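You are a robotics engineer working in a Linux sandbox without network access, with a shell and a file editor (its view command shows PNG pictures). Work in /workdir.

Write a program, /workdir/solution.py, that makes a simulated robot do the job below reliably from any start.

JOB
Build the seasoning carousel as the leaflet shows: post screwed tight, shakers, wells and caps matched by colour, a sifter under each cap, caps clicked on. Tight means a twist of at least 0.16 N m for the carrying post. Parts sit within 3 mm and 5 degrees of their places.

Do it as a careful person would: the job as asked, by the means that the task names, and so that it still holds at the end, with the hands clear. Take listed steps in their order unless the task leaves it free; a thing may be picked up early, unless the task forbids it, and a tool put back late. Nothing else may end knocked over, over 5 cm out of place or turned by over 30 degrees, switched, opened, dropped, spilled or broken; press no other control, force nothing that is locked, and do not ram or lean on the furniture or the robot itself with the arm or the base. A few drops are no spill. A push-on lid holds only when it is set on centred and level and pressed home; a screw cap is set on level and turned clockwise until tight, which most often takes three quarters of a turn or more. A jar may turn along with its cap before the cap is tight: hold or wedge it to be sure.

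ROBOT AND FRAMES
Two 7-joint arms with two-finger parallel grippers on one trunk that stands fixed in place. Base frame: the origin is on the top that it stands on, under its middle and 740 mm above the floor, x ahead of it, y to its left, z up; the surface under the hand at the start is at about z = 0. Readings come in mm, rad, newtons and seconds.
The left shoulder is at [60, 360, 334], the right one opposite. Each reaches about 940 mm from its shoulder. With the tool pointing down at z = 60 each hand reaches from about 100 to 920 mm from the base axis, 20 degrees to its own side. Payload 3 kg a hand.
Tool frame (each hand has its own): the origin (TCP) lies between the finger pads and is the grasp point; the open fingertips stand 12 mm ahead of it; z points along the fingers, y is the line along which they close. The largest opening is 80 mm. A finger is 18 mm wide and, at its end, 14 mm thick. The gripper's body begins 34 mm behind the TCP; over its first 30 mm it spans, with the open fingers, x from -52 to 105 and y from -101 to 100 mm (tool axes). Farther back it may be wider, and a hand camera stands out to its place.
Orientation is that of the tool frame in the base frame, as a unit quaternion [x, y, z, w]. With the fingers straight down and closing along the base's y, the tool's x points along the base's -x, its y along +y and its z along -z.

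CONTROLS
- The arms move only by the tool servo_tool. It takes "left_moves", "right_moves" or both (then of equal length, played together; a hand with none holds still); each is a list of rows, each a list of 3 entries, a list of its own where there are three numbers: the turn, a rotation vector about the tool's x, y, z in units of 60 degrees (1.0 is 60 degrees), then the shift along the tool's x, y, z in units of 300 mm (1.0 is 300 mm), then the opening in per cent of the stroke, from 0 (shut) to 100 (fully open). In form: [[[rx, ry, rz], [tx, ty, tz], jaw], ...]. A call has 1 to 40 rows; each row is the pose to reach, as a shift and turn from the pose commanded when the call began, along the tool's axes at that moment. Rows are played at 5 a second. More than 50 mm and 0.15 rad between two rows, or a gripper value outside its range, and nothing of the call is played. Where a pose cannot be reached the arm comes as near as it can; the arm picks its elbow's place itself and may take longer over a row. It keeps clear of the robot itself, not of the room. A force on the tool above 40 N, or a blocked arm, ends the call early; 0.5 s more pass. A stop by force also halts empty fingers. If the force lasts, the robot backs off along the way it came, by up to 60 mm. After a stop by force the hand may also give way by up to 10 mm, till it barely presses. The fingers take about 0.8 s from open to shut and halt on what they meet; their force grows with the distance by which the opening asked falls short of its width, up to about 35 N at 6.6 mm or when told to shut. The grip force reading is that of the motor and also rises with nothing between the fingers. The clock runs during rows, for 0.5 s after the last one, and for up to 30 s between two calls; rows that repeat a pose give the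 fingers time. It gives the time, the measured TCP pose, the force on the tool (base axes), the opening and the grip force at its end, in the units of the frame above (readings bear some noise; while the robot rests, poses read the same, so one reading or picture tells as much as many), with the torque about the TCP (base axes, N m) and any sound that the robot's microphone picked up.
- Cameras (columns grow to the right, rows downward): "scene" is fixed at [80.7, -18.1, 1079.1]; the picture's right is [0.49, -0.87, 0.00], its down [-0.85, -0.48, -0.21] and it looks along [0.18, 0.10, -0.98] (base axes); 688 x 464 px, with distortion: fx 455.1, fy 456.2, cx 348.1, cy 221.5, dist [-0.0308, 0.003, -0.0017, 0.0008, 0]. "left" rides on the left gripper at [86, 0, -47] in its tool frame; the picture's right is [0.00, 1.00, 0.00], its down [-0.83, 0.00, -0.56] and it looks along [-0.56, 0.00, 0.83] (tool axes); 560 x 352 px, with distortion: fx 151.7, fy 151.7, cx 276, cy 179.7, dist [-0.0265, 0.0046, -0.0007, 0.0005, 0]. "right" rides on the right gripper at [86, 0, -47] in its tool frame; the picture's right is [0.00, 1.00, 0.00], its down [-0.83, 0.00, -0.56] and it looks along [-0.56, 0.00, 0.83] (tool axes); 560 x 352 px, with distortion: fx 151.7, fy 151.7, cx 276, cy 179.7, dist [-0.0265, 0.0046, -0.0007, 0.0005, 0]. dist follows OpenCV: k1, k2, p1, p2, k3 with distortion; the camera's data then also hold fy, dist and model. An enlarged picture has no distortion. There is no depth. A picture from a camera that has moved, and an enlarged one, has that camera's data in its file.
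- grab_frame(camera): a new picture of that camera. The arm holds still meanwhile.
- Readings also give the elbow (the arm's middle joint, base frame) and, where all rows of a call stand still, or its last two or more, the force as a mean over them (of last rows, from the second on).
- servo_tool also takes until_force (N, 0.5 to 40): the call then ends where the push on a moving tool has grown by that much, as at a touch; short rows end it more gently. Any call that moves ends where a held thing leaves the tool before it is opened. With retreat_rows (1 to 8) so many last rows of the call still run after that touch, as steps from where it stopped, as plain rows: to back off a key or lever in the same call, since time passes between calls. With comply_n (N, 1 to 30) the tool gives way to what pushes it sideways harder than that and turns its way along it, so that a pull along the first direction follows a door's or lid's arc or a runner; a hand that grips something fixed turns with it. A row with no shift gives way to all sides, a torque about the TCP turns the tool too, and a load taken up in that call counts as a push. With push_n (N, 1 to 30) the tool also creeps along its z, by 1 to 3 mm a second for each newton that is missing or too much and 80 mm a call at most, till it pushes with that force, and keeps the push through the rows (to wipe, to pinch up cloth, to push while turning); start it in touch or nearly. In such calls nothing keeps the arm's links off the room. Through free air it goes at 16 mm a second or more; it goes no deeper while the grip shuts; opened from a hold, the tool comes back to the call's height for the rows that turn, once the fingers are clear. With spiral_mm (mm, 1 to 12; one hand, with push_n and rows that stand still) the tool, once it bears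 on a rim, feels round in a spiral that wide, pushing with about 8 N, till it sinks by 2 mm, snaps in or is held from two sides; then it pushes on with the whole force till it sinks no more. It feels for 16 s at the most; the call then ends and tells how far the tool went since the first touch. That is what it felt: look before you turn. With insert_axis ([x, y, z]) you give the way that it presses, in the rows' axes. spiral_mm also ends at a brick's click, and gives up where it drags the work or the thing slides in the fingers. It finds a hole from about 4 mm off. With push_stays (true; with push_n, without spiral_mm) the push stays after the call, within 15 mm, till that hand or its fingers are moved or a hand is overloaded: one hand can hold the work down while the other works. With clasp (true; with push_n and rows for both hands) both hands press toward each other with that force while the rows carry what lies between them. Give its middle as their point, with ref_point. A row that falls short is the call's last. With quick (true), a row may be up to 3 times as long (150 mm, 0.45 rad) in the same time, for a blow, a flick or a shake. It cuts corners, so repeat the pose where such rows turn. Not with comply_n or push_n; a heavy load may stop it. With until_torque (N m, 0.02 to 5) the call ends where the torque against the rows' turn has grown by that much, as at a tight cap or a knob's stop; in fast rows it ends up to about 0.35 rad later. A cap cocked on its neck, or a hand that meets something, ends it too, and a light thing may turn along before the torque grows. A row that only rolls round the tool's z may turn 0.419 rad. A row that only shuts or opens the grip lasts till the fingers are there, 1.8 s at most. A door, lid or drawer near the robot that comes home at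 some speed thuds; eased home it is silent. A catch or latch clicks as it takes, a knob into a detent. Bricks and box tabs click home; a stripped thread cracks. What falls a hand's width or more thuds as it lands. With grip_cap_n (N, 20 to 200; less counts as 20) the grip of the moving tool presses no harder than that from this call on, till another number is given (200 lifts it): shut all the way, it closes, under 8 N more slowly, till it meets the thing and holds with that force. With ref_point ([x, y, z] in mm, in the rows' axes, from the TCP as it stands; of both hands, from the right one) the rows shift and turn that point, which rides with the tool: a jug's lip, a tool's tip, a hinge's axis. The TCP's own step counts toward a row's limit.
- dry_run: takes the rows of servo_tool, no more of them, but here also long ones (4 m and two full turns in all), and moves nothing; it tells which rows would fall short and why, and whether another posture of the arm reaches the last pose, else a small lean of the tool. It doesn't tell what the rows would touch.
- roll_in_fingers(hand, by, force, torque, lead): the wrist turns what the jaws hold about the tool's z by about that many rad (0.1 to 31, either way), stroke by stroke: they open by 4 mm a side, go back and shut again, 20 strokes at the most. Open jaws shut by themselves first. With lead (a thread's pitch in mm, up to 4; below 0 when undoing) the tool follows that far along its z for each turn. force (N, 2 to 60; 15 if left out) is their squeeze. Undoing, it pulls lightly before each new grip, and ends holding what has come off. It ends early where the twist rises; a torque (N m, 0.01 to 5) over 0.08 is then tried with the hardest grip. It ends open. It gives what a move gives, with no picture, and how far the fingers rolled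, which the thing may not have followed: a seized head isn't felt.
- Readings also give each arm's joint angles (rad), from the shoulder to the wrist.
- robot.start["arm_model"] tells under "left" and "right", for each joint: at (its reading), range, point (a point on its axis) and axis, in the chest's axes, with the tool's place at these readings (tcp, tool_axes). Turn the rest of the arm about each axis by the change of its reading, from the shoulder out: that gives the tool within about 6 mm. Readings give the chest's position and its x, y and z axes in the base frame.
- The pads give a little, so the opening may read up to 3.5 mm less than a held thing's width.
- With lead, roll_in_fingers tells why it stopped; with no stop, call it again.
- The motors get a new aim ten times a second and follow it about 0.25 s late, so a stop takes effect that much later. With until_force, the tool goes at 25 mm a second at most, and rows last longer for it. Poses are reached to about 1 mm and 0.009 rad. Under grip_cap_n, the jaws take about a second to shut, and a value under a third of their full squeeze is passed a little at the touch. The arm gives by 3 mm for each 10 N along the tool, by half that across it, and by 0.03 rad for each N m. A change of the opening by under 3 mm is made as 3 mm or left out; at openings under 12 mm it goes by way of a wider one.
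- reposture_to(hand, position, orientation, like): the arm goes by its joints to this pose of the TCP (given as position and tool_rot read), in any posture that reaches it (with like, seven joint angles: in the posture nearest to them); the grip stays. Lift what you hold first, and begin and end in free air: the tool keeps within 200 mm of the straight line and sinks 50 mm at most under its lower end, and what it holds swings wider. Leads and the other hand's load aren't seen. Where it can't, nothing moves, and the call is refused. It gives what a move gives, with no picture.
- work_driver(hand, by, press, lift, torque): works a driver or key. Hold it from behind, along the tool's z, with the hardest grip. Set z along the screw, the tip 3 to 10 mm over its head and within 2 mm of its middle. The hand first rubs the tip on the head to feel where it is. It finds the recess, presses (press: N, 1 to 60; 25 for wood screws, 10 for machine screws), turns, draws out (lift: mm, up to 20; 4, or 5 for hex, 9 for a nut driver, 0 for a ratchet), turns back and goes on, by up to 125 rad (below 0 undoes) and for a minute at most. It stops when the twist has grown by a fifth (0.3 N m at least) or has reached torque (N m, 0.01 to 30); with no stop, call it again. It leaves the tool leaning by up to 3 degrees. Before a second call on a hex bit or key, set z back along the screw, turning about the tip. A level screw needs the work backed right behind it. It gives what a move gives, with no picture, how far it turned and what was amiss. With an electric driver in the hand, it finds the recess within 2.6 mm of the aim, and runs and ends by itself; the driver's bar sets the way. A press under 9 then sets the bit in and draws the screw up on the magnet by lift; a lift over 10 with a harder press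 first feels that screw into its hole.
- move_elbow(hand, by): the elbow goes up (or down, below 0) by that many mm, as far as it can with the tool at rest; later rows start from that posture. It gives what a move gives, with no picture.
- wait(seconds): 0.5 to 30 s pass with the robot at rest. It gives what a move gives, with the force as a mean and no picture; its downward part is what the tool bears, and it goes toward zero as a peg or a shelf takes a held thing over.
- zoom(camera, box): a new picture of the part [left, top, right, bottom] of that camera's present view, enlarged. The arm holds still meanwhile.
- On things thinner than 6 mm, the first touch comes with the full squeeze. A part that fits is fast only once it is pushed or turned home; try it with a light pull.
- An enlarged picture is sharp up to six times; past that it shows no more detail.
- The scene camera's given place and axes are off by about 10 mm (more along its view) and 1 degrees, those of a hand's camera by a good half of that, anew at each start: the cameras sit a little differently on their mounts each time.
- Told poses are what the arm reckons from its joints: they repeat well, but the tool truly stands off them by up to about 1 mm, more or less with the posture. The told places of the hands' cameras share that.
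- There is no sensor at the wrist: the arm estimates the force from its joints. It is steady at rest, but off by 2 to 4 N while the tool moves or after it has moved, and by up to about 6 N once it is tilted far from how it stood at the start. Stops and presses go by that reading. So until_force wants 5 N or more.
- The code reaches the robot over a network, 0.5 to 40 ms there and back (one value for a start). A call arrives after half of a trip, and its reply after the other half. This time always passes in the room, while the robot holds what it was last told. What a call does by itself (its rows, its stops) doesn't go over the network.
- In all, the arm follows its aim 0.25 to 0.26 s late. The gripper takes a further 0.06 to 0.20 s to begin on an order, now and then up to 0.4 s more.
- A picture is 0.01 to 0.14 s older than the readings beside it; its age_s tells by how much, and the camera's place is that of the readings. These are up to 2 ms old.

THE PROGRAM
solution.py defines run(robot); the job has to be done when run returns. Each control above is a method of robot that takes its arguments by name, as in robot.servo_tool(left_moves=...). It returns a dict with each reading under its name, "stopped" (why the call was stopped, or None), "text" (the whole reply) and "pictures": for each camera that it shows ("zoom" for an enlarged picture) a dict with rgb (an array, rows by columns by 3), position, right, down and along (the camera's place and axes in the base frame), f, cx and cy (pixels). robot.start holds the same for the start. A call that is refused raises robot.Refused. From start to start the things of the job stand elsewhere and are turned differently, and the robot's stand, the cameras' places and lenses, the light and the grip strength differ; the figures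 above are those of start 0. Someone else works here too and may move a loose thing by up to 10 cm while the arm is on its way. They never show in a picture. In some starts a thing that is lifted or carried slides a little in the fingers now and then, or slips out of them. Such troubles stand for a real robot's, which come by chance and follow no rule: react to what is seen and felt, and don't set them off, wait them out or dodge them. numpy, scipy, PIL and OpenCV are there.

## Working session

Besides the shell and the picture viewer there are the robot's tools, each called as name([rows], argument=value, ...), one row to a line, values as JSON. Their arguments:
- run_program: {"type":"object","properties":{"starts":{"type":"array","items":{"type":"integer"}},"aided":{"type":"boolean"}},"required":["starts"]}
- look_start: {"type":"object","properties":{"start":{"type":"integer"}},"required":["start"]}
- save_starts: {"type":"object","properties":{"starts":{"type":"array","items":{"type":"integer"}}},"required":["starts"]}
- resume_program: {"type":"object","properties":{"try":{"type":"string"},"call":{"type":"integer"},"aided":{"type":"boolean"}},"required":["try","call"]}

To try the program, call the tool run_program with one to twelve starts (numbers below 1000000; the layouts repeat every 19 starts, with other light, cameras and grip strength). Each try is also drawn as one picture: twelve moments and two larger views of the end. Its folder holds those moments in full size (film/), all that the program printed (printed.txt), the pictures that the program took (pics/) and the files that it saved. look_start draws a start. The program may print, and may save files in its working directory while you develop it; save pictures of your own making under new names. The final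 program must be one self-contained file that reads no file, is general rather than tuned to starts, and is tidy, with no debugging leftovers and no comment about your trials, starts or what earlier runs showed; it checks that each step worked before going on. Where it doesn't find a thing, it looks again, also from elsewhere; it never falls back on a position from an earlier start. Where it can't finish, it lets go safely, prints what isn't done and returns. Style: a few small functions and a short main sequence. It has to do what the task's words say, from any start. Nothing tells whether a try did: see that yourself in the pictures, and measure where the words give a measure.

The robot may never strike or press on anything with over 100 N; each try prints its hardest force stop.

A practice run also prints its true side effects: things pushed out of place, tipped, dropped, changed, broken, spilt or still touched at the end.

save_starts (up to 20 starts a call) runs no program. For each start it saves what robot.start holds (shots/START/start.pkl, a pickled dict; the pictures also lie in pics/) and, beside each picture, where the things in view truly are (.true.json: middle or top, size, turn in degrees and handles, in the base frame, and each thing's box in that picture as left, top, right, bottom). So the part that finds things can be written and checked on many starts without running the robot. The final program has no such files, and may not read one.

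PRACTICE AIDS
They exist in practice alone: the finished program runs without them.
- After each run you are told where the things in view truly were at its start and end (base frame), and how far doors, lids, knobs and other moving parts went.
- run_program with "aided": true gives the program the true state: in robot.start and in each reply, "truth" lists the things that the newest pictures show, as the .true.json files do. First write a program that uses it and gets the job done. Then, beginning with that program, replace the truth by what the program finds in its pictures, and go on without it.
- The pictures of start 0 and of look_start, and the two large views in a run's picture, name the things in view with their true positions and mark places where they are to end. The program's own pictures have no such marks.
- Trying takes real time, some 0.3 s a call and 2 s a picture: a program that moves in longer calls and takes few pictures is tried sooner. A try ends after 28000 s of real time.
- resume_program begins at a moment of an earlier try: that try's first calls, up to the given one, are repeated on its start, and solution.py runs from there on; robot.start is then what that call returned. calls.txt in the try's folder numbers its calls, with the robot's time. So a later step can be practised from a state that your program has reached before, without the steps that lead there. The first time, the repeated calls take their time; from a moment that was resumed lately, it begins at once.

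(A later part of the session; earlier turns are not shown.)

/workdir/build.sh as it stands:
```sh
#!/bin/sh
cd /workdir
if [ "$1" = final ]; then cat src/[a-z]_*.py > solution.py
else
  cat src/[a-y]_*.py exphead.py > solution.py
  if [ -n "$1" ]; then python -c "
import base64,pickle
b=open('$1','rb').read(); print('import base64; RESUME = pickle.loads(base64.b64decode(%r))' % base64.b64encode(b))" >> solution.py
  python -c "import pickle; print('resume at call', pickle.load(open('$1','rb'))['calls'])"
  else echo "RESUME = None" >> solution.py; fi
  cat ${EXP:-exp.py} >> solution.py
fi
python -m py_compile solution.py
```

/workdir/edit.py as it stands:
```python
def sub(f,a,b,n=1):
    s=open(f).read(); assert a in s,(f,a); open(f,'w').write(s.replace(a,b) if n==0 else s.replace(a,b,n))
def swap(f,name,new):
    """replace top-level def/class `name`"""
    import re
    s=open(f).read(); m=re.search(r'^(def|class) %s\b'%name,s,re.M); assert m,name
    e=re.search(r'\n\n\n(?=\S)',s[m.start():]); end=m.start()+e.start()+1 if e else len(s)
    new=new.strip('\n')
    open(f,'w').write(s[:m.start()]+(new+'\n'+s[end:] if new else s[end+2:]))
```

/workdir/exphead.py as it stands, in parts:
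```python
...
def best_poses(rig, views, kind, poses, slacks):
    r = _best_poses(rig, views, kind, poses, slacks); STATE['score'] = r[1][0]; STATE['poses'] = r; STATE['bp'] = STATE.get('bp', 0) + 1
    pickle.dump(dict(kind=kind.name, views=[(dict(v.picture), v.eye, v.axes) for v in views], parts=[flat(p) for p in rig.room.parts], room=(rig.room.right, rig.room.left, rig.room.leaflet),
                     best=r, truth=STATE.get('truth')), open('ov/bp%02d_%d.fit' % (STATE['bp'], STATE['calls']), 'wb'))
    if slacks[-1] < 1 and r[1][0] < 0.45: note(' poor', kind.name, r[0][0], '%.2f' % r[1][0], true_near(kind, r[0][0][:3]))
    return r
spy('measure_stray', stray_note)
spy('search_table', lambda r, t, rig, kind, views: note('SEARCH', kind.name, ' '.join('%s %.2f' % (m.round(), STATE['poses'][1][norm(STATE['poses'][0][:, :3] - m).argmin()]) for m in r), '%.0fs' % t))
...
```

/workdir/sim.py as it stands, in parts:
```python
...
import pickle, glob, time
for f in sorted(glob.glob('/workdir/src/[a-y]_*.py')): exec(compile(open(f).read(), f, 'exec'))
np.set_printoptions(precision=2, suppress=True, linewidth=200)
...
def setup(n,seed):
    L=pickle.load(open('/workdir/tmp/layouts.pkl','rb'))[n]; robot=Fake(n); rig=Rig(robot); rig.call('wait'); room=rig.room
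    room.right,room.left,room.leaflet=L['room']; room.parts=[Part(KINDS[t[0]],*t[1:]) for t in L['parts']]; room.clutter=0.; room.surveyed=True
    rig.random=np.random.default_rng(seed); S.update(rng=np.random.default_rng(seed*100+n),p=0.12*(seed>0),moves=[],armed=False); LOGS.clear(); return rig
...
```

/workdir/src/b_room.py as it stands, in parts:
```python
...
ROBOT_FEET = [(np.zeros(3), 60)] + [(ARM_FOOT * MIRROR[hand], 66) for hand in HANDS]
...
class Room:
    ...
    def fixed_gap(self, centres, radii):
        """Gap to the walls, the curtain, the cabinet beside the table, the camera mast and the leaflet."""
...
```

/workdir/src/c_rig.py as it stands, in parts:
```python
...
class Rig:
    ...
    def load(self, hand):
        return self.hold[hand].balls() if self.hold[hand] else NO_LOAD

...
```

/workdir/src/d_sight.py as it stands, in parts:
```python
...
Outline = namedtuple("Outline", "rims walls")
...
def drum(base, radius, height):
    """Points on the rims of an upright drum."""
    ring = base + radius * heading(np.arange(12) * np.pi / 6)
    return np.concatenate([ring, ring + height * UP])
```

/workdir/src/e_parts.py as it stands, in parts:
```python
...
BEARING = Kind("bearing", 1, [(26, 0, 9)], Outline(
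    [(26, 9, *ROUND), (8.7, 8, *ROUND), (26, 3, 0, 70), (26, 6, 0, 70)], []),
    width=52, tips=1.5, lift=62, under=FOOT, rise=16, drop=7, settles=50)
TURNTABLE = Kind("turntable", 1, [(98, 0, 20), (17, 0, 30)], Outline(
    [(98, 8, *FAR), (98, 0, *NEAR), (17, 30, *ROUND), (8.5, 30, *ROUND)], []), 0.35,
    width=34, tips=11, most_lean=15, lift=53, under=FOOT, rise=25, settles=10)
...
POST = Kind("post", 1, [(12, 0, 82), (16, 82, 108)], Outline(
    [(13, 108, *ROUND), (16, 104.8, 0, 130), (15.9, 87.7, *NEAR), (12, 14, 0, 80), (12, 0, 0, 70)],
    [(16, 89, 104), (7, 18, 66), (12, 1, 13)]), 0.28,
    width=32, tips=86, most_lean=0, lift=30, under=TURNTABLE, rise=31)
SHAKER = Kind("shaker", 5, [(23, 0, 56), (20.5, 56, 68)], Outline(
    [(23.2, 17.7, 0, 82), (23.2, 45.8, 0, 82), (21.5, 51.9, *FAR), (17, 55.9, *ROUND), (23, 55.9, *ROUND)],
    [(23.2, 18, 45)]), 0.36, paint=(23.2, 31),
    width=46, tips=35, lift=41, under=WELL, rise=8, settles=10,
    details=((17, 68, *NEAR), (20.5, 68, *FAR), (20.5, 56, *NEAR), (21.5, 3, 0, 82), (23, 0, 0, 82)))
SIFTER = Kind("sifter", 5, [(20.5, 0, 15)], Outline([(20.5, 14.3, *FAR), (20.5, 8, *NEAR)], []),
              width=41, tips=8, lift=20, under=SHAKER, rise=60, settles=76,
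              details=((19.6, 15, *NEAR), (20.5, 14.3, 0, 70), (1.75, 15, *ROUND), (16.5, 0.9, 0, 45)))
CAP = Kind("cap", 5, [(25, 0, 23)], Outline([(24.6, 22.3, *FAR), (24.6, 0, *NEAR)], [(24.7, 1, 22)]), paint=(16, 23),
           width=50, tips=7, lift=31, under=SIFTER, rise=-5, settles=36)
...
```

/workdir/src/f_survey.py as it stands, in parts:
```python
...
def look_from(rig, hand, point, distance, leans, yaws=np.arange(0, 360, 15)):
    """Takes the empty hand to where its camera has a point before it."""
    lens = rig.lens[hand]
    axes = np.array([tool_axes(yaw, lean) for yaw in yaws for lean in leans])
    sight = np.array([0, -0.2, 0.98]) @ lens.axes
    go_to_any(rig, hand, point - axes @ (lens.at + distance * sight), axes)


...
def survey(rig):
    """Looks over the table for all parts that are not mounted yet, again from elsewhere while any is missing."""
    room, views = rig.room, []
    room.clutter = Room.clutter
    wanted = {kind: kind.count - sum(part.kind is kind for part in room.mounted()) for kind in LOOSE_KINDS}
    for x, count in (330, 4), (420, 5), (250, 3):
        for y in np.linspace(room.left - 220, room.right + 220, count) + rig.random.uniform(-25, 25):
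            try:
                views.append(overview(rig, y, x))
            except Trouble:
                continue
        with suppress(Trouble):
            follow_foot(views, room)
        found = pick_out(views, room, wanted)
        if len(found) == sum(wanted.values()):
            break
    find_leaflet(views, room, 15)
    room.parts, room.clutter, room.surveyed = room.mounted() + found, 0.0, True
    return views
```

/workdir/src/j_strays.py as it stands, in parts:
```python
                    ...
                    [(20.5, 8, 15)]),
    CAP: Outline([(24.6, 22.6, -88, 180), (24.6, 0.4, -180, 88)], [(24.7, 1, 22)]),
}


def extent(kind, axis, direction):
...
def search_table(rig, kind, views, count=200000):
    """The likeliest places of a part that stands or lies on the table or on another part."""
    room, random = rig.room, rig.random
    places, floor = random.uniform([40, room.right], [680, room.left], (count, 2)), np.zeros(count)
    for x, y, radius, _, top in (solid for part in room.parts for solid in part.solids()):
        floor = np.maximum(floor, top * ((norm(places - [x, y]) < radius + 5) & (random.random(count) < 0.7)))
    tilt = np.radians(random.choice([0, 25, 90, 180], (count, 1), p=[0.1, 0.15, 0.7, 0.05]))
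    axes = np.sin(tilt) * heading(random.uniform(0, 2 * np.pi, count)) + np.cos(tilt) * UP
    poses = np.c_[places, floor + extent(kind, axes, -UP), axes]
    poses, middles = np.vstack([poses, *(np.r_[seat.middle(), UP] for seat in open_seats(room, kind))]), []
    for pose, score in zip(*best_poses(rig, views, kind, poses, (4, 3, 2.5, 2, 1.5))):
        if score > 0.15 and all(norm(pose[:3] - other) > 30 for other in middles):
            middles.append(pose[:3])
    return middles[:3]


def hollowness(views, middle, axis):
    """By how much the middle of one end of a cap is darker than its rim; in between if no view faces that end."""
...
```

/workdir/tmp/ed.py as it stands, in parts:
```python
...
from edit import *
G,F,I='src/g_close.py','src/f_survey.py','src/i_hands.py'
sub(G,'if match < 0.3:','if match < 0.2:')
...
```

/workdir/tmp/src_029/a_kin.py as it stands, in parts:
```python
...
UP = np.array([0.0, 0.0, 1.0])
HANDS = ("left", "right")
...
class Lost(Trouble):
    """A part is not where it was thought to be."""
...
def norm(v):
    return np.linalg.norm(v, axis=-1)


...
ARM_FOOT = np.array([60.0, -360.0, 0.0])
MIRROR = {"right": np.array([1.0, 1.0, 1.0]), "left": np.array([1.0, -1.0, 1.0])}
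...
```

```bash
cd /workdir && cat > tmp/p1.py <<'EOF'
import sys; sys.path.insert(0,'/workdir')
from edit import *
f='src/j_strays.py'
swap(f,'measure_stray','''
def views_round(rig, kind, near):
    """Close views of a point from all round; where there is no room for them, from higher up or by the other hand."""
    hands, views = sorted(HANDS, key=lambda hand: abs(norm(near - ARM_FOOT * MIRROR[hand]) - 450)), {}
    for hand, (distance, leans) in itertools.product(hands, [(240, [-10, 0]), (300, [-10, 5, 20, 35])]):
        for yaw in sorted(set(range(45, 360, 90)) - set(views)) if len(views) < 3 else []:
            with suppress(Trouble):
                look_from(rig, hand, near, distance, leans, yaw + np.arange(-30, 31, 15))
                views[yaw] = photograph(rig, hand, drum(near - 40 * UP, kind.radius + 60, 80))
    return list(views.values())


def measure_stray(rig, kind, near):
    """The pose of a part near a point, and the views that show it."""
    views = views_round(rig, kind, near)
    poses = np.c_[rig.random.normal(near, 10, (30000, 3)), Rotation.random(30000, rig.random).apply(UP)]
    poses, scores = best_poses(rig, views, kind, poses, (3, 2.5, 2, 1.5, 1, 0.7, 0.5))
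    if len(views) < 2 or scores[0] < SURE_SCORE[kind]:
        raise Lost(f"no {kind.name} lies there")
    middle, axis = poses[0, :3], poses[0, 3:]
    if kind is CAP:
        axis = min((axis, -axis), key=lambda end: hollowness(views, middle, end))
    return np.r_[middle, axis], views
''')
sub(f,'''    CAP: Outline([(24.6, 22.6, -88, 180), (24.6, 0.4, -180, 88)], [(24.7, 1, 22)]),
}
''','''    CAP: Outline([(24.6, 22.6, -88, 180), (24.6, 0.4, -180, 88)], [(24.7, 1, 22)]),
}
SURE_SCORE = {BEARING: 0.6, TURNTABLE: 0.5, POST: 0.42, SHAKER: 0.42, SIFTER: 0.58, CAP: 0.62}
''')
sub('exphead.py',"r[1][0] < 0.45","r[1][0] < SURE_SCORE[kind]")
EOF
python tmp/p1.py && cat > tmp/tv.py <<'EOF'
import sys; sys.argv=['x']; sys.path.insert(0,'/workdir')
exec(open('/workdir/sim.py').read().split("if __name__")[0])
def photograph(rig,hand,pts): return hand
rig=setup(3,0); print(rig.room.right,rig.room.left,rig.room.leaflet)
rig.room.parts=[p for p in rig.room.parts if p.mounted]
rig.room.front=790
for y in (620,507,420,280,100,-100,-250,-450):
    if not rig.room.right+30<y<rig.room.left-30: continue
    row=[]
    for x in (110,160,214,300,450,620,700,770):
        p=np.array([x,y,10.])
        if min(norm(p-a)-r for a,r in ROBOT_FEET)<30 or rig.room.fixed_gap(p[None,None],np.zeros(1))[0]<10: row.append('  - '); continue
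        v=views_round(rig,SIFTER,p); row.append(''.join(h[0] for h in v).ljust(4,'.'))
    print(y,*row,flush=True)
EOF
time python tmp/tv.py
```

```text
-424.0 796.0 (np.float64(541.0199320013601), np.float64(310.01019966000456), np.float64(0.020000000000000684), 460.0)
620 llll llll llll llll llll llll lll. ll..
507 llll llll llll llll llll   -    -    - 
420   -  lll. llll llll llll   -    -    - 
280   -  rrrr rrrr llll llll   -    -    - 
100 rrrr rrrr rrrr rrrr llll   -    -    - 
-100 llll llll llll llll rrrr rrrr rrrr rrrr
-250 lll. llll llll rrrr rrrr rrrr rrrr rrrr
real	0m5.664s
user	0m5.074s
sys	0m0.588s
```

```bash
cd /workdir && ls shots | tr '\n' ' '; ls shots/3 shots/3/pics; python - <<'EOF'
import json
t=json.load(open('/workdir/shots/3/pics/000_scene.true.json'))
t=t.get('things',t) if isinstance(t,dict) else t
for x in t: print({k:v for k,v in x.items() if k in('name','centre','size','top','turn')})
EOF
ls tmp | head -80
```

```text
0 1 10 11 12 13 14 15 16 17 18 2 3 4 5 6 7 8 9 shots/3:
pics
start.pkl

shots/3/pics:
000_left.json
000_left.png
000_left.true.json
000_right.json
000_right.png
000_right.true.json
000_scene.json
000_scene.png
000_scene.true.json
{'name': 'thrust bearing', 'centre': [304.0, -222.0, 5.0], 'size': [52.0, 52.0, 9.0]}
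{'name': 'turntable', 'centre': [453.0, -34.0, 15.0], 'size': [196.0, 196.0, 30.0]}
{'name': 'salt shaker', 'centre': [414.0, 453.0, 34.0], 'size': [46.0, 46.0, 68.0]}
{'name': 'sifter', 'centre': [167.0, 267.0, 8.0], 'size': [41.0, 41.0, 15.0]}
{'name': 'sugar shaker', 'centre': [402.0, 667.0, 34.0], 'size': [46.0, 46.0, 68.0]}
{'name': 'sifter', 'centre': [212.0, 342.0, 8.0], 'size': [41.0, 41.0, 15.0]}
{'name': 'chilli shaker', 'centre': [370.0, 318.0, 34.0], 'size': [46.0, 46.0, 68.0]}
{'name': 'sifter', 'centre': [187.0, 464.0, 8.0], 'size': [41.0, 41.0, 15.0]}
{'name': 'pepper shaker', 'centre': [447.0, 530.0, 34.0], 'size': [46.0, 46.0, 68.0]}
{'name': 'sifter', 'centre': [133.0, 557.0, 8.0], 'size': [41.0, 41.0, 15.0]}
{'name': 'cumin shaker', 'centre': [291.0, 446.0, 34.0], 'size': [46.0, 46.0, 68.0]}
{'name': 'sifter', 'centre': [270.0, 556.0, 8.0], 'size': [41.0, 41.0, 15.0]}
{'name': 'carrying post', 'centre': [291.0, -80.0, 54.0], 'size': [32.0, 32.0, 108.0]}
{'name': 'shaker cap', 'centre': [178.0, -171.0, 11.0], 'size': [50.0, 50.0, 23.0]}
{'name': 'shaker cap', 'centre': [132.0, 192.0, 11.0], 'size': [50.0, 50.0, 23.0]}
{'name': 'shaker cap', 'centre': [258.0, 36.0, 11.0], 'size': [50.0, 50.0, 23.0]}
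B.pkl
H.pkl
a.png
b.png
c.png
cal.pkl
col.pkl
col.py
col2.pkl
col2.py
col3.py
col4.py
ed.py
ed1.py
ed2.py
ed3.py
ed4.py
ed5.py
ed6.py
fail1.pkl
fail10.pkl
fail11.pkl
fail13.pkl
fail14.pkl
fail15.pkl
fail17.pkl
fail18.pkl
fail2.pkl
fail4.pkl
fail5.pkl
fail6.pkl
holdset.py
layouts.pkl
leaflets.pkl
m.png
mklay.py
o1.txt
p1.py
pairs.py
plan_test.py
prof
r129.py
rw.py
rw2.py
sa.txt
sb.txt
show.py
slides.py
src_027
src_028
src_029
t.py
t1.py
t10.py
t11.py
t12.py
t13.py
t2.py
t3.py
t4.py
t5.py
t6.py
t7.py
t8.py
t9.py
tc.py
te.py
tf.py
th.py
ts.py
ts1.py
ts2.py
tv.py
why.py
```

```bash
cd /workdir && cat > tmp/back.py <<'EOF'
import pickle,numpy as np,cv2,json
tiles=[]
for n in range(19):
    s=pickle.load(open(f'/workdir/shots/{n}/start.pkl','rb')); p=s['pictures']['scene']
    xs=np.arange(950,550,-2.5); ys=np.arange(800,-800,-2.5)
    P=np.stack([*np.meshgrid(xs,ys,indexing='ij'),np.zeros((len(xs),len(ys)))],-1)
    A=np.array([p[k] for k in('right','down','along')]); L=(P-np.array(p['position']))@A.T
    d=np.array(p.get('dist',[0]*5),float); K=np.array([[p['f'],0,p['cx']],[0,p.get('fy',p['f']),p['cy']],[0,0,1.]])
    uv=cv2.projectPoints(L.reshape(-1,3),np.zeros(3),np.zeros(3),K,d)[0].reshape(len(xs),len(ys),2).astype(np.float32)
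    im=cv2.remap(p['rgb'][...,::-1].copy(),uv,None,cv2.INTER_LINEAR)
    for x in (800,): 
        r=int((950-x)/2.5); im[r,::6]=(0,0,255)
    cv2.putText(im,str(n),(4,16),0,.6,(0,255,255),2); tiles.append(im[:120])
tiles+= [np.zeros_like(tiles[0])]
cv2.imwrite('/workdir/tmp/a.png',np.vstack([np.hstack(tiles[k:k+2]) for k in range(0,20,2)]))
EOF
python tmp/back.py
```

```text
(no output)
```

View /workdir/tmp/a.png

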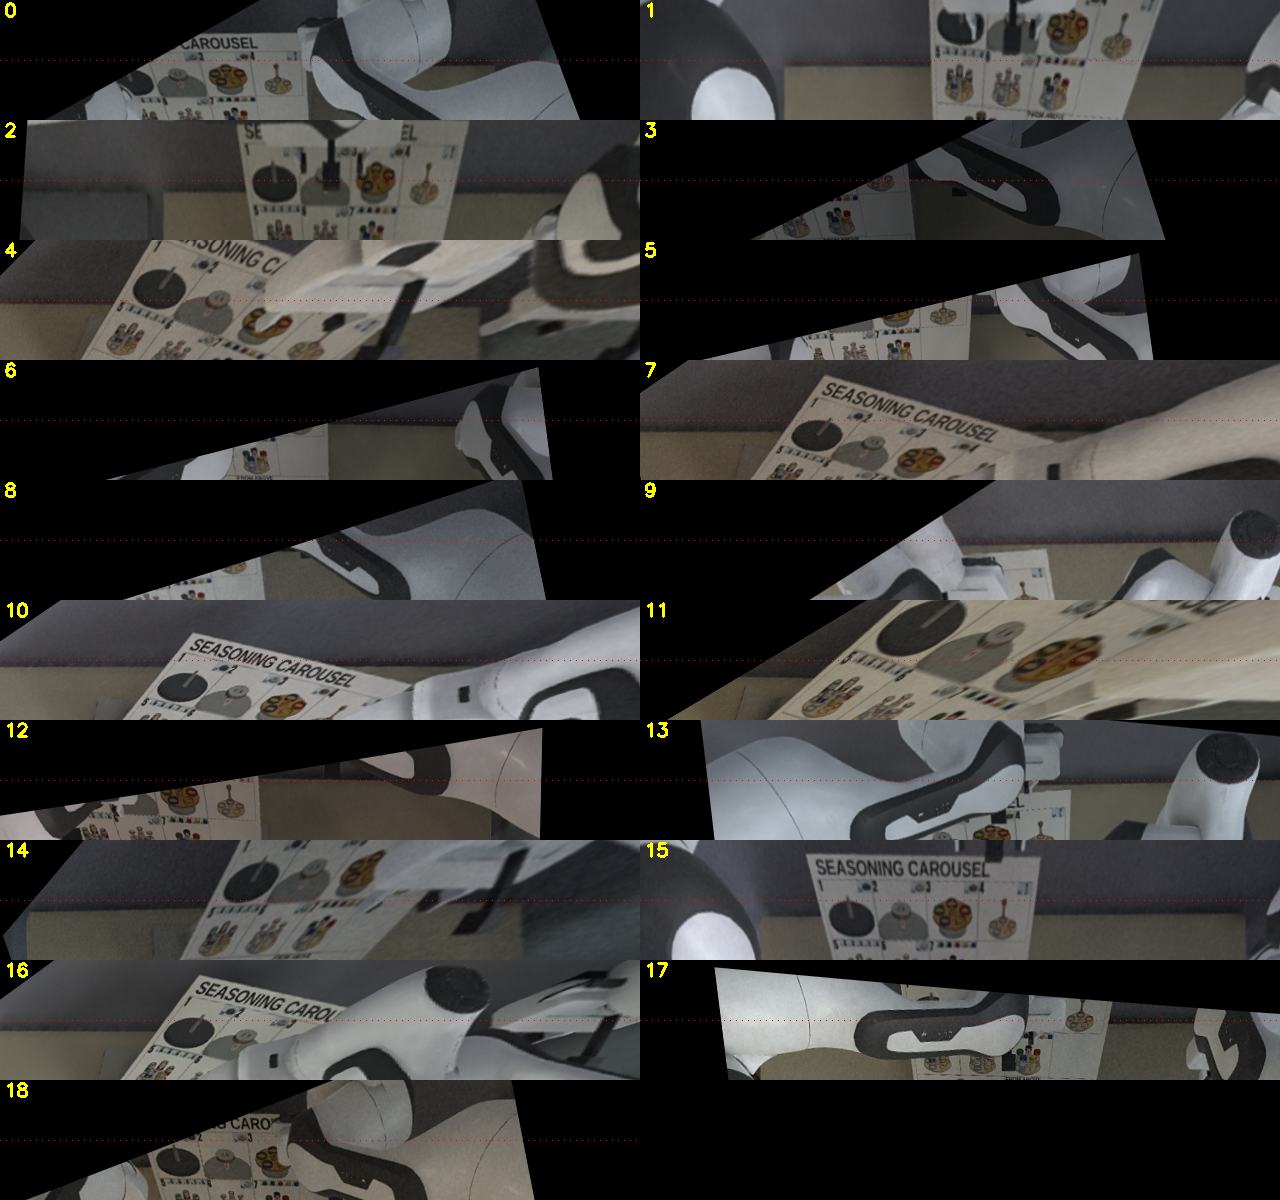

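```bash
cd /workdir && cat > tmp/p1.py <<'EOF'
import sys; sys.path.insert(0,'/workdir')
from edit import *
sub('src/j_strays.py',"[680, room.left]","[room.front, room.left]")
sub('src/f_survey.py',"(330, 4), (420, 5), (250, 3)","(330, 4), (450, 5), (250, 3)")
EOF
python tmp/p1.py && ./build.sh
```

```text
(no output)
```

run_program(starts=[125,126,130,2], aided=true)

```text
start 125: the program ran to its end; ended at 1590 s after 983 calls; force stops 0; side effects: none; picture: runs/038_start125/film.png
truly, at the start (base frame, mm): thrust bearing middle [333.0, -211.0, 5.0], turned -78.0 degrees; turntable middle [452.0, -29.0, 15.0], turned -69.0 degrees; salt shaker middle [395.0, 385.0, 34.0], turned -89.0 degrees; sifter middle [186.0, 263.0, 8.0], turned -80.0 degrees; sugar shaker middle [291.0, 618.0, 34.0], turned -78.0 degrees; sifter middle [244.0, 376.0, 8.0], turned -79.0 degrees; chilli shaker middle [309.0, 305.0, 34.0], turned -97.0 degrees; sifter middle [117.0, 459.0, 8.0], turned -99.0 degrees; pepper shaker middle [340.0, 537.0, 34.0], turned -103.0 degrees; sifter middle [154.0, 566.0, 8.0], turned -110.0 degrees; cumin shaker middle [332.0, 426.0, 34.0], turned -86.0 degrees; sifter middle [167.0, 637.0, 8.0], turned -89.0 degrees; carrying post middle [411.0, -228.0, 54.0], turned -102.0 degrees; shaker cap middle [126.0, 174.0, 11.0], turned -94.0 degrees; shaker cap middle [220.0, 36.0, 11.0], turned -53.0 degrees; shaker cap middle [214.0, -224.0, 11.0], turned -87.0 degrees
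truly, at the end (base frame, mm): turntable middle [300.0, 189.0, 40.0], turned -20.0 degrees; salt shaker middle [279.0, 125.0, 67.0], turned -168.0 degrees; sugar shaker middle [354.0, 147.0, 67.0], turned -132.0 degrees; chilli shaker middle [356.0, 227.0, 67.0], turned -95.0 degrees; pepper shaker middle [282.0, 254.0, 67.0], turned -99.0 degrees; cumin shaker middle [234.0, 191.0, 67.0], turned -134.0 degrees; carrying post middle [300.0, 189.0, 110.0], turned 0.0 degrees; shaker cap middle [279.0, 125.0, 101.0], turned 168.0 degrees; shaker cap middle [354.0, 147.0, 101.0], turned 26.0 degrees; shaker cap middle [356.0, 227.0, 101.0], turned -122.0 degrees; shaker cap middle [282.0, 254.0, 101.0], turned -73.0 degrees; shaker cap middle [234.0, 191.0, 101.0], turned 99.0 degrees
done

start 126: the program ran to its end; ended at 1855 s after 1084 calls; force stops 0; side effects: none; picture: runs/038_start126/film.png
truly, at the start (base frame, mm): thrust bearing middle [323.0, -219.0, 5.0], turned -62.0 degrees; turntable middle [391.0, -28.0, 15.0], turned -65.0 degrees; salt shaker middle [405.0, 420.0, 34.0], turned -88.0 degrees; sifter middle [148.0, 252.0, 8.0], turned -102.0 degrees; sugar shaker middle [317.0, 624.0, 34.0], turned -86.0 degrees; sifter middle [224.0, 313.0, 8.0], turned -117.0 degrees; chilli shaker middle [401.0, 315.0, 34.0], turned -76.0 degrees; sifter middle [300.0, 444.0, 8.0], turned -74.0 degrees; pepper shaker middle [360.0, 515.0, 34.0], turned -91.0 degrees; cumin shaker middle [314.0, 344.0, 34.0], turned -71.0 degrees; carrying post middle [458.0, -194.0, 54.0], turned -75.0 degrees; shaker cap middle [175.0, -173.0, 11.0], turned -87.0 degrees; shaker cap middle [186.0, 68.0, 11.0], turned -63.0 degrees; shaker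 cap middle [125.0, -8.0, 11.0], turned -89.0 degrees; shaker cap middle [240.0, -261.0, 11.0], turned -76.0 degrees; shaker cap middle [217.0, -35.0, 11.0], turned -73.0 degrees
truly, at the end (base frame, mm): turntable middle [300.0, 192.0, 40.0], turned -25.0 degrees; salt shaker middle [273.0, 131.0, 67.0], turned -159.0 degrees; sugar shaker middle [349.0, 147.0, 67.0], turned -120.0 degrees; chilli shaker middle [359.0, 223.0, 67.0], turned -35.0 degrees; sifter middle [273.0, 131.0, 101.0], turned -137.0 degrees; pepper shaker middle [289.0, 257.0, 67.0], turned -102.0 degrees; cumin shaker middle [233.0, 201.0, 67.0], turned -49.0 degrees; carrying post middle [300.0, 192.0, 110.0], turned -24.0 degrees; shaker cap middle [273.0, 131.0, 101.0], turned -167.0 degrees; shaker cap middle [349.0, 147.0, 101.0], turned -77.0 degrees; shaker cap middle [359.0, 223.0, 101.0], turned -178.0 degrees; shaker cap middle [289.0, 257.0, 101.0], turned -82.0 degrees; shaker cap middle [233.0, 201.0, 101.0], turned -27.0 degrees
done

start 130: the program ran to its end; ended at 1500 s after 904 calls; force stops 0; side effects: none; picture: runs/038_start130/film.png
truly, at the start (base frame, mm): thrust bearing middle [328.0, -225.0, 5.0], turned -100.0 degrees; turntable middle [435.0, -26.0, 15.0], turned -69.0 degrees; salt shaker middle [346.0, 479.0, 34.0], turned -82.0 degrees; sifter middle [143.0, 228.0, 8.0], turned -112.0 degrees; sugar shaker middle [387.0, 575.0, 34.0], turned -105.0 degrees; sifter middle [231.0, 305.0, 8.0], turned -111.0 degrees; chilli shaker middle [390.0, 327.0, 34.0], turned -69.0 degrees; sifter middle [169.0, 465.0, 8.0], turned -80.0 degrees; pepper shaker middle [312.0, 579.0, 34.0], turned -105.0 degrees; sifter middle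 [276.0, 481.0, 8.0], turned -73.0 degrees; cumin shaker middle [293.0, 384.0, 34.0], turned -115.0 degrees; sifter middle [142.0, 625.0, 8.0], turned -105.0 degrees; carrying post middle [419.0, -239.0, 54.0], turned -107.0 degrees; shaker cap middle [144.0, -195.0, 11.0], turned -95.0 degrees; shaker cap middle [182.0, 155.0, 11.0], turned -77.0 degrees; shaker cap middle [186.0, 42.0, 11.0], turned -73.0 degrees
truly, at the end (base frame, mm): turntable middle [302.0, 189.0, 40.0], turned -28.0 degrees; salt shaker middle [272.0, 130.0, 67.0], turned 97.0 degrees; sugar shaker middle [349.0, 141.0, 67.0], turned -153.0 degrees; chilli shaker middle [363.0, 219.0, 67.0], turned -84.0 degrees; pepper shaker middle [293.0, 256.0, 67.0], turned 158.0 degrees; cumin shaker middle [236.0, 200.0, 67.0], turned -164.0 degrees; carrying post middle [301.0, 190.0, 110.0], turned -33.0 degrees; shaker cap middle [272.0, 130.0, 101.0], turned -164.0 degrees; shaker cap middle [349.0, 141.0, 101.0], turned -19.0 degrees; shaker cap middle [363.0, 219.0, 101.0], turned -67.0 degrees; shaker cap middle [293.0, 256.0, 101.0], turned -42.0 degrees; shaker cap middle [236.0, 200.0, 101.0], turned 63.0 degrees
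done

start 2: the program ran to its end; ended at 1321 s after 797 calls; force stops 0; side effects: none; picture: runs/038_start2/film.png
truly, at the start (base frame, mm): thrust bearing middle [334.0, -642.0, 5.0], turned -118.0 degrees; turntable middle [414.0, -427.0, 15.0], turned -72.0 degrees; salt shaker middle [421.0, 18.0, 34.0], turned -83.0 degrees; sifter middle [174.0, -93.0, 8.0], turned -81.0 degrees; sugar shaker middle [298.0, 237.0, 34.0], turned -62.0 degrees; sifter middle [215.0, -27.0, 8.0], turned -62.0 degrees; chilli shaker middle [411.0, -159.0, 34.0], turned -86.0 degrees; sifter middle [290.0, -62.0, 8.0], turned -94.0 degrees; pepper shaker middle [401.0, 117.0, 34.0], turned -76.0 degrees; sifter middle [226.0, 71.0, 8.0], turned -66.0 degrees; cumin shaker middle [340.0, 35.0, 34.0], turned -112.0 degrees; sifter middle [110.0, 213.0, 8.0], turned -63.0 degrees; carrying post middle [431.0, -642.0, 54.0], turned -120.0 degrees; shaker cap middle [141.0, -593.0, 11.0], turned -104.0 degrees; shaker cap middle [134.0, -230.0, 11.0], turned -82.0 degrees; shaker cap middle [198.0, -384.0, 11.0], turned -128.0 degrees
truly, at the end (base frame, mm): turntable middle [298.0, -210.0, 40.0], turned -36.0 degrees; salt shaker middle [259.0, -264.0, 67.0], turned -157.0 degrees; sugar shaker middle [337.0, -263.0, 67.0], turned -76.0 degrees; chilli shaker middle [362.0, -189.0, 67.0], turned 0.0 degrees; sifter middle [336.0, -263.0, 101.0], turned -148.0 degrees; pepper shaker middle [299.0, -143.0, 67.0], turned -106.0 degrees; cumin shaker middle [235.0, -190.0, 67.0], turned -133.0 degrees; carrying post middle [298.0, -210.0, 110.0], turned -74.0 degrees; shaker cap middle [259.0, -264.0, 101.0], turned -117.0 degrees; shaker cap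 middle [337.0, -263.0, 101.0], turned -145.0 degrees; shaker cap middle [362.0, -189.0, 101.0], turned -98.0 degrees; shaker cap middle [299.0, -143.0, 101.0], turned -33.0 degrees; shaker cap middle [235.0, -190.0, 101.0], turned 82.0 degrees
done
```

```bash
cd /workdir && ./lg.sh 038 170 - | head -120
```

```text
== 038_start125
134 STEP 1 turntable
205 lower [-0.5 0.5 11.8] w 33.0
208 servo_tool right {'push_n': 8, 'spiral_mm': 3, } [300.2 191.3 48.] F [-0.3 -1.5 -1.9] w 32.9 the right tool went since the first touch: [-0.1, 1.6, 0.0] | stopped in row 
460 STEP 10 sifter red
461 PLAN sifter [116. 460. 0.] -> [340. -8. 0.] left 57 cost 11.4 0.9s
506 reposture_to right [390.3 45.7 130.8] F [-0.7 -1.4 1.] w 0.0 stopped (right hand): the held thing left the tool; the commanded pose is now the measured one
506 !! fit_part the right arm stopped on its way: stopped (right hand): the held thing left the tool; the commanded pose is now the measured one
545 STRAY sifter [413.7 27.2 6.7] tilt 179 score 0.91 #89 TRUE [414.0, 28.0, 8.0] tilt 180 28s
545 TURN sifter left lean -30 tilt 179 -> lean 73 tilt 76 [340. -8. 40.] cost 3.5 6s
557 lower [-0.6 -0.1 -1.6] w 39.3
584 poor sifter [308.97 -31.51 13.37 -0.09 -0.17 -0.98] 0.56 TRUE [309.0, -32.0, 8.0] tilt 0
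584 SEARCH sifter [413. 26. 7.] 0.73 [359. 224. 106.] 0.49 [550. 532. 23.] 0.45 5s
608 poor sifter [423.44 -2.69 23.31 0.86 -0.24 0.45] -0.19 TRUE [309.0, -32.0, 8.0] tilt 0
627 poor sifter [360.4 225.2 105.18 -0.57 -0.12 -0.81] 0.28 TRUE [350.0, 146.0, 101.0] tilt 0
643 poor sifter [550.56 545.76 23.8 -0.9 0.26 -0.35] 0.19 TRUE [167.0, 637.0, 8.0] tilt 0
664 poor sifter [362.01 226.6 106.24 -0.03 -0.31 -0.95] 0.29 TRUE [350.0, 146.0, 101.0] tilt 0
723 STEP 12 sifter green
724 !! fit_part no sifter was found
759 STRAY sifter [309.1 -32.8 7.1] tilt 0 score 0.84 #105 TRUE [309.0, -32.0, 8.0] tilt 0 28s
759 STANDS sifter [309.2 -32.8 -0.] False
828 STEP 14 cap yellow
859 lower [0.6 0.9 4.6] w 48.6
860 servo_tool right {'push_n': 8, 'spiral_mm': 3, } [354.5 146.9 114.1] F [0.3 1.4 7.8] w 48.6 the right tool went since the first touch: [3.1, -0.8, -0.6]
868 hold yellow cap [1.3 0. -5. -1.] at [369.4 151.4 186.6] q 0.74 #125 TRUE (0.5 -0.4 -4.1) tilt 2
945 STEP 17 cap green
978 DONE
== 038_start126
132 STEP 1 turntable
196 !! locate turntable [392.06 -28.18 0.] q 0.11 #19
197 !! fit_part the turntable is not where it was
394 STEP 7 shaker green
411 servo_tool right {} [313.3 341.6 160.9] F [-1. 3.5 0.4] w 0.0 stopped in row 5 (right hand): the held thing left the tool; the commanded pose is now the measured one
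460 SEARCH shaker [376. 373. 22.] 0.52 16s
477 STRAY shaker [376.2 371.3 23.3] tilt 91 score 0.57 #64 TRUE [376.0, 371.0, 23.0] tilt 90 43s
477 TURN green shaker left lean 0 tilt 91 -> lean 81 tilt 10 [360. -4. 5.] cost 3.8 0s
522 STRAY shaker [362.5 0.1 34.4] tilt 1 score 0.55 #66 TRUE [362.0, 0.0, 34.0] tilt 0 31s
522 STANDS green shaker [362.1 0.6 0.] False
712 STEP 13 cap blue
732 servo_tool left {} [194.8 -170.4 125.] F [-0.7 0.4 0.1] w 29.7 stopped in row 6 (left hand): the held thing left the tool; the commanded pose is now the measured one
766 STRAY cap [184.3 -171.8 10.6] tilt 3 score 1.01 #113 TRUE [184.0, -172.0, 11.0] tilt 0 27s
766 STANDS blue cap [183.8 -172.1 -0.] False
793 STEP 14 cap yellow
817 hold yellow cap [-0.5 0.5 -5. 0.] at [366.8 144.6 186.8] q 0.85 #124 TRUE (0.3 0.1 -5.3) tilt 3
819 lower [1.7 0.6 -1.1] w 48.6
891 STEP 17 cap green
909 reposture_to right [354.3 -15.1 179.2] F [-1.9 0.8 2.2] w 2.2 heard: thud | stopped (right hand): the held thing left the tool; the commanded pose is now the measured one
909 !! fit_part the right arm stopped on its way: stopped (right hand): the held thing left the tool; the commanded pose is now the measured one
949 STRAY cap [408. -110.3 10.8] tilt 179 score 0.91 #138 TRUE [407.0, -111.0, 11.0] tilt 180 28s
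949 TURN green cap left lean -30 tilt 179 -> lean 59 tilt 90 [360. -64. 25.] cost 3.0 9s
967 lower [0.8 -0.1 1.8] w 49.4
995 STRAY cap [351.3 -63.6 25.7] tilt 89 score 0.90 #140 TRUE [350.0, -64.0, 25.0] tilt 90 28s
995 TURN green cap right lean -15 tilt 89 -> lean 56 tilt 18 [300. -24. 8.] cost 1.9 1s
1038 STRAY cap [308.4 -12.3 10.9] tilt 2 score 0.97 #142 TRUE [308.0, -12.0, 11.0] tilt 0 29s
1038 STANDS green cap [308.3 -12.7 -0.] False
1064 lower [-0.4 -0.6 3.7] w 48.6
1065 servo_tool right {'push_n': 8, 'spiral_mm': 3, } [232.7 200.9 114.2] F [-0.9 1.3 9.2] w 48.6 the right tool went since the first touch: [-0.4, -0.8, -0.6]
1075 lower [-0.3 0.8 3.3] w 48.6
1076 servo_tool right {'push_n': 8, 'spiral_mm': 3, } [231.8 201.5 113.8] F [1.2 1.5 12.1] w 48.6 the right tool went since the first touch: [-0.1, 0.2, -0.6]
1080 DONE
== 038_start130
132 STEP 1 turntable
181 servo_tool right {'until_force': 12.0} [260.4 -23.9 35.7] F [-0.4 -0.3 1.] w 21.2 stopped in row 15 (right hand): the held thing left the tool; the commanded pose is now 
263 STEP 3 shaker blue
283 servo_tool left {} [367.9 466.4 135.8] F [-2.1 -0.3 -0.9] w 11.3 stopped in row 4 (left hand): the held thing left the tool; the commanded pose is now the measured one
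332 SEARCH shaker [412. 477. 22.] 0.50 [736. -37. 28.] 0.26 17s
350 STRAY shaker [413.9 478. 22.8] tilt 90 score 0.66 #39 TRUE [414.0, 478.0, 23.0] tilt 90 42s
350 TURN blue shaker left lean 30 tilt -90 -> lean -50 tilt -10 [400. 16. 4.] cost 3.0 0s
387 STRAY shaker [398.9 16.6 34.] tilt 0 score 0.77 #41 TRUE [400.0, 17.0, 34.0] tilt 0 23s
387 STANDS blue shaker [398.9 16.5 0.] False
574 STEP 9 sifter yellow
599 lower [0.9 -0.4 4.1] w 38.9
601 hold sifter [0.1 0. -3. -2.] at [347.9 142.5 94.1] q 0.91 #90 TRUE (-1.2 0.0 -4.6) tilt 0
606 STEP 10 sifter red
623 REFUSED reposture_to was refused: it found no way there; nothing moved
624 REFUSED reposture_to was refused: it found no way there; nothing moved
624 !! fit_part no clear way for the left arm
626 REFUSED reposture_to was refused: it found no way there; nothing moved
627 REFUSED reposture_to was refused: it found no way there; nothing moved
864 STEP 17 cap green
893 lower [-0.2 0.2 3.2] w 48.4
894 servo_tool right {'push_n': 8, 'spiral_mm': 3, } [233.6 198.4 113.4] F [0.2 0.4 7.] w 48.4 the right tool went since the first touch: [0.3, -0.8, -0.5]
898 DONE
== 038_start2
546 STEP 13 cap blue
563 servo_tool right {} [145.6 -593.7 55.] F [0.4 -0.8 0.8] w 9.2 stopped in row 1 (right hand): the held thing left the tool; the commanded pose is now the measured one
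603 STRAY cap [156.9 -594.6 10.] tilt 1 score 1.00 #104 TRUE [157.0, -594.0, 11.0] tilt 0 31s
603 STANDS blue cap [157. -594.7 -0.] False
634 STEP 14 cap yellow
658 lower [0.7 -1.5 -0.2] w 48.7
702 STEP 16 cap black
725 lower [0.3 0.4 9.2] w 49.3
726 servo_tool right {'push_n': 8, 'spiral_mm': 3, } [300.5 -142.3 110.5] F [0.8 -1.3 8.7] w 49.3 the right tool went since the first touch: [0.2, 0.7, -0.5]
733 STEP 17 cap green
793 DONE
```

```bash
cd /workdir && ./lg.sh 038_start130 200 all | awk '$1>=604 && $1<=650'; echo; ./lg.sh 038_start126 200 all | awk '$1>=1038'; echo; ./lg.sh 038_start2 200 all | awk '$1>=702'; cat tmp/tf.py
```

```text
606 loc sifter [348.4 143.1 93.1] d [0.6 0.5 0.1] q 1.00 #91
606 STEP 10 sifter red
607 PLAN sifter [166. 465. 0.] -> [361. 221. 93.] left -15 cost 4.4 1.9s
613 loc sifter [168.3 465. 0.1] d [2.3 0. 0.1] q 0.87 #92
616 loc sifter [168.6 464.9 0.2] d [0.3 -0.1 0.2] q 0.74 #93
620 ref sifter 88 #94
623 REFUSED reposture_to was refused: it found no way there; nothing moved
624 REFUSED reposture_to was refused: it found no way there; nothing moved
624 !! fit_part no clear way for the left arm
626 REFUSED reposture_to was refused: it found no way there; nothing moved
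627 REFUSED reposture_to was refused: it found no way there; nothing moved
632 hold sifter [0. 0. 0. 0.] at [322.3 535.6 92.6] q 0.68 #95 TRUE (0.6 -0.7 -0.1) tilt 0
634 lower [-0. -0.5 0.3] w 38.9
639 loc sifter [320. 516.3 0.] d [-0. 0.8 0.] q 0.88 #96
640 PLAN sifter [320. 516. 0.] -> [361. 221. 93.] left 30 cost 1.7 3.2s
646 loc sifter [319.3 516.2 -0.1] d [-0.7 -0.1 -0.1] q 0.98 #97
649 loc sifter [319.9 516.5 -0.2] d [0.6 0.3 -0.2] q 0.95 #98

== 038_start126
1038 STRAY cap [308.4 -12.3 10.9] tilt 2 score 0.97 #142 TRUE [308.0, -12.0, 11.0] tilt 0 29s
1038 STANDS green cap [308.3 -12.7 -0.] False
1038 PLAN green cap [308. -13. -0.] -> [235. 202. 88.] right 30 cost 1.9 3.7s
1047 loc green cap [308.6 -11.5 0.] d [0.3 1.2 0.] q 0.77 #144
1050 loc green cap [308.5 -11.7 -0.1] d [-0.1 -0.3 -0.1] q 0.69 #145
1054 ref green cap 59 #146
1060 loc green sifter [234.3 202. 93.2] d [-0.9 -0.1 0.2] q 0.81 #147
1062 hold green cap [0. 0. 0. 0.] at [212.4 172.8 184.] q 0.77 #148 TRUE (-0.8 -0.2 -3.5) tilt 1
1064 lower [-0.4 -0.6 3.7] w 48.6
1065 servo_tool right {'push_n': 8, 'spiral_mm': 3, } [232.7 200.9 114.2] F [-0.9 1.3 9.2] T [-0.32 -0.1 0.15] w 48.6 the right tool went since the first touch: [-0.4, -0.8, -0.6]
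1071 loc green sifter [233. 199.9 93.2] d [-1.3 -2.1 0.2] q 0.97 #149
1073 hold green cap [0. 0. 0. 0.] at [212. 172.2 183.6] q 0.76 #150 TRUE (-1.6 0.0 -3.1) tilt 1
1075 lower [-0.3 0.8 3.3] w 48.6
1076 servo_tool right {'push_n': 8, 'spiral_mm': 3, } [231.8 201.5 113.8] F [1.2 1.5 12.1] T [-0.65 0.22 0.1] w 48.6 the right tool went since the first touch: [-0.1, 0.2, -0.6]
1080 DONE

== 038_start2
702 STEP 16 cap black
703 PLAN black cap [218. -703. 0.] -> [297. -146. 88.] right 30 cost 1.9 3.5s
707 loc black cap [219.7 -703.6 0.] d [1.7 -0.6 0.] q 0.75 #121
710 loc black cap [219.3 -703.7 -0.] d [-0.4 -0.1 -0.] q 0.68 #122
714 ref black cap 57 #123
721 loc black sifter [299.8 -144.2 93.1] d [3.3 1.3 0.1] q 0.87 #124
723 hold black cap [0. 0. 0. 0.] at [328.8 -126.7 184.1] q 0.83 #125 TRUE (1.9 70.5 -94.6) tilt 0
725 lower [0.3 0.4 9.2] w 49.3
726 servo_tool right {'push_n': 8, 'spiral_mm': 3, } [300.5 -142.3 110.5] F [0.8 -1.3 8.7] T [0.01 -0.18 -0.39] w 49.3 the right tool went since the first touch: [0.2, 0.7, -0.5]
729 servo_tool right {} [300.3 -142.3 108.8] F [0. -2.7 17.3] T [-0.2 -0.1 -0.37] w 49.4 heard: snap
733 STEP 17 cap green
734 PLAN green cap [123. -483. 0.] -> [237. -189. 88.] right 52 cost 4.8 0.6s
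734 PLAN green cap [123. -483. 0.] -> [320. -4. 0.] right 52 cost 6.6 1.2s
740 loc green cap [123.4 -484.5 -0.] d [0.4 -1.5 -0.] q 0.72 #126
743 loc green cap [123.2 -484.6 -0.] d [-0.2 -0. -0.] q 0.77 #127
747 ref green cap 58 #128
754 hold green cap [0. 0. 0. 0.] at [278.3 37.5 76.9] q 0.84 #129 TRUE (221.1 -103.9 13.1) tilt 0
756 lower [-0.7 -0.2 -0.2] w 48.9
761 loc green cap [319.8 -4.1 -0.] d [0.5 0.1 -0.] q 0.80 #130
761 PLAN green cap [320. -4. -0.] -> [237. -189. 88.] left -15 cost 1.5 2.6s
768 loc green cap [319.2 -4.4 -0.] d [-0.6 -0.3 -0.] q 0.83 #131
771 loc green cap [319.3 -4.4 0.1] d [0.1 0. 0.1] q 0.84 #132
775 ref green cap 55 #133
780 loc green sifter [234.8 -188.7 93.2] d [-1.7 -0.1 0.2] q 0.83 #134
782 hold green cap [0. 0. 0. 0.] at [231.3 -170. 191.8] q 0.88 #135 TRUE (-96.7 -1.1 -102.1) tilt 0
784 lower [0.1 -0.3 0.6] w 49.3
789 servo_tool left {} [234.6 -190.1 109.6] F [-2. 3.2 13.7] T [-0.03 0.16 -0.22] w 49.3 heard: snap
793 DONE
"""tf.py run:NN ...: redo a saved fit"""
exec(open('/workdir/tmp/ts.py').read())
_b=best_poses
def best_poses(*a):
    global R; R=_b(*a); return R
def fitcase(a):
    run,n=a.split(':'); d=pickle.load(open(glob.glob('/workdir/runs/%s*/ov/bp%02d_*.fit'%(run,int(n)))[0],'rb')); room=Room(); room.right,room.left,room.leaflet=d['room']
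    room.parts=[Part(KINDS[t[0]],*t[1:]) for t in d['parts']]; views=[]
    if run=='034':
        for p in room.mounted()[1:]: p.base=p.base-9*UP
    for p,e,x in d['views']: v=View(p,np.zeros(6)); v.eye,v.axes=e,x; views.append(v)
    return d,types.SimpleNamespace(room=room,random=np.random.default_rng(int(os.environ.get('SEED',0)))),views,KINDS[d['kind']]
if __name__=='__main__':
  ims=[]
  for a in sys.argv[1:]:
    d,rig,views,kind=fitcase(a); t0=time.time()
    if len(views)>4:
        M=search_table(rig,kind,views); P=[R[0][np.argmin(norm(R[0][:,:3]-m))] for m in M]; S=[R[1][np.argmin(norm(R[0][:,:3]-m))] for m in M]
        print(a,kind.name,' '.join('%.2f(%d,%d,%d t%d)'%(s,*p[:3],tilt(p)) for p,s in zip(P,S)),'%.0fs'%(time.time()-t0))
    else:
        poses=np.c_[rig.random.normal(d['best'][0][0,:3],10,(30000,3)),Rotation.random(30000,rig.random).apply(UP)]
        P,S=best_poses(rig,views,kind,poses,(3,2.5,2,1.5,1,0.7,0.5)); print(a,kind.name,len(views),P[0,:3].round(1),'tilt %.0f score %.2f'%(tilt(P[0]),S[0]),'was',d['best'][0][0,:3].round(1),'%.2f'%d['best'][1][0],'%.0fs'%(time.time()-t0))
        ims+=[draw(v,kind,P[0],a) for v in views]
  if ims: ims+=[ims[0]*0]*(-len(ims)%4); cv2.imwrite('/workdir/tmp/m.png',np.vstack([np.hstack(ims[i:i+4]) for i in range(0,len(ims),4)]))
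```

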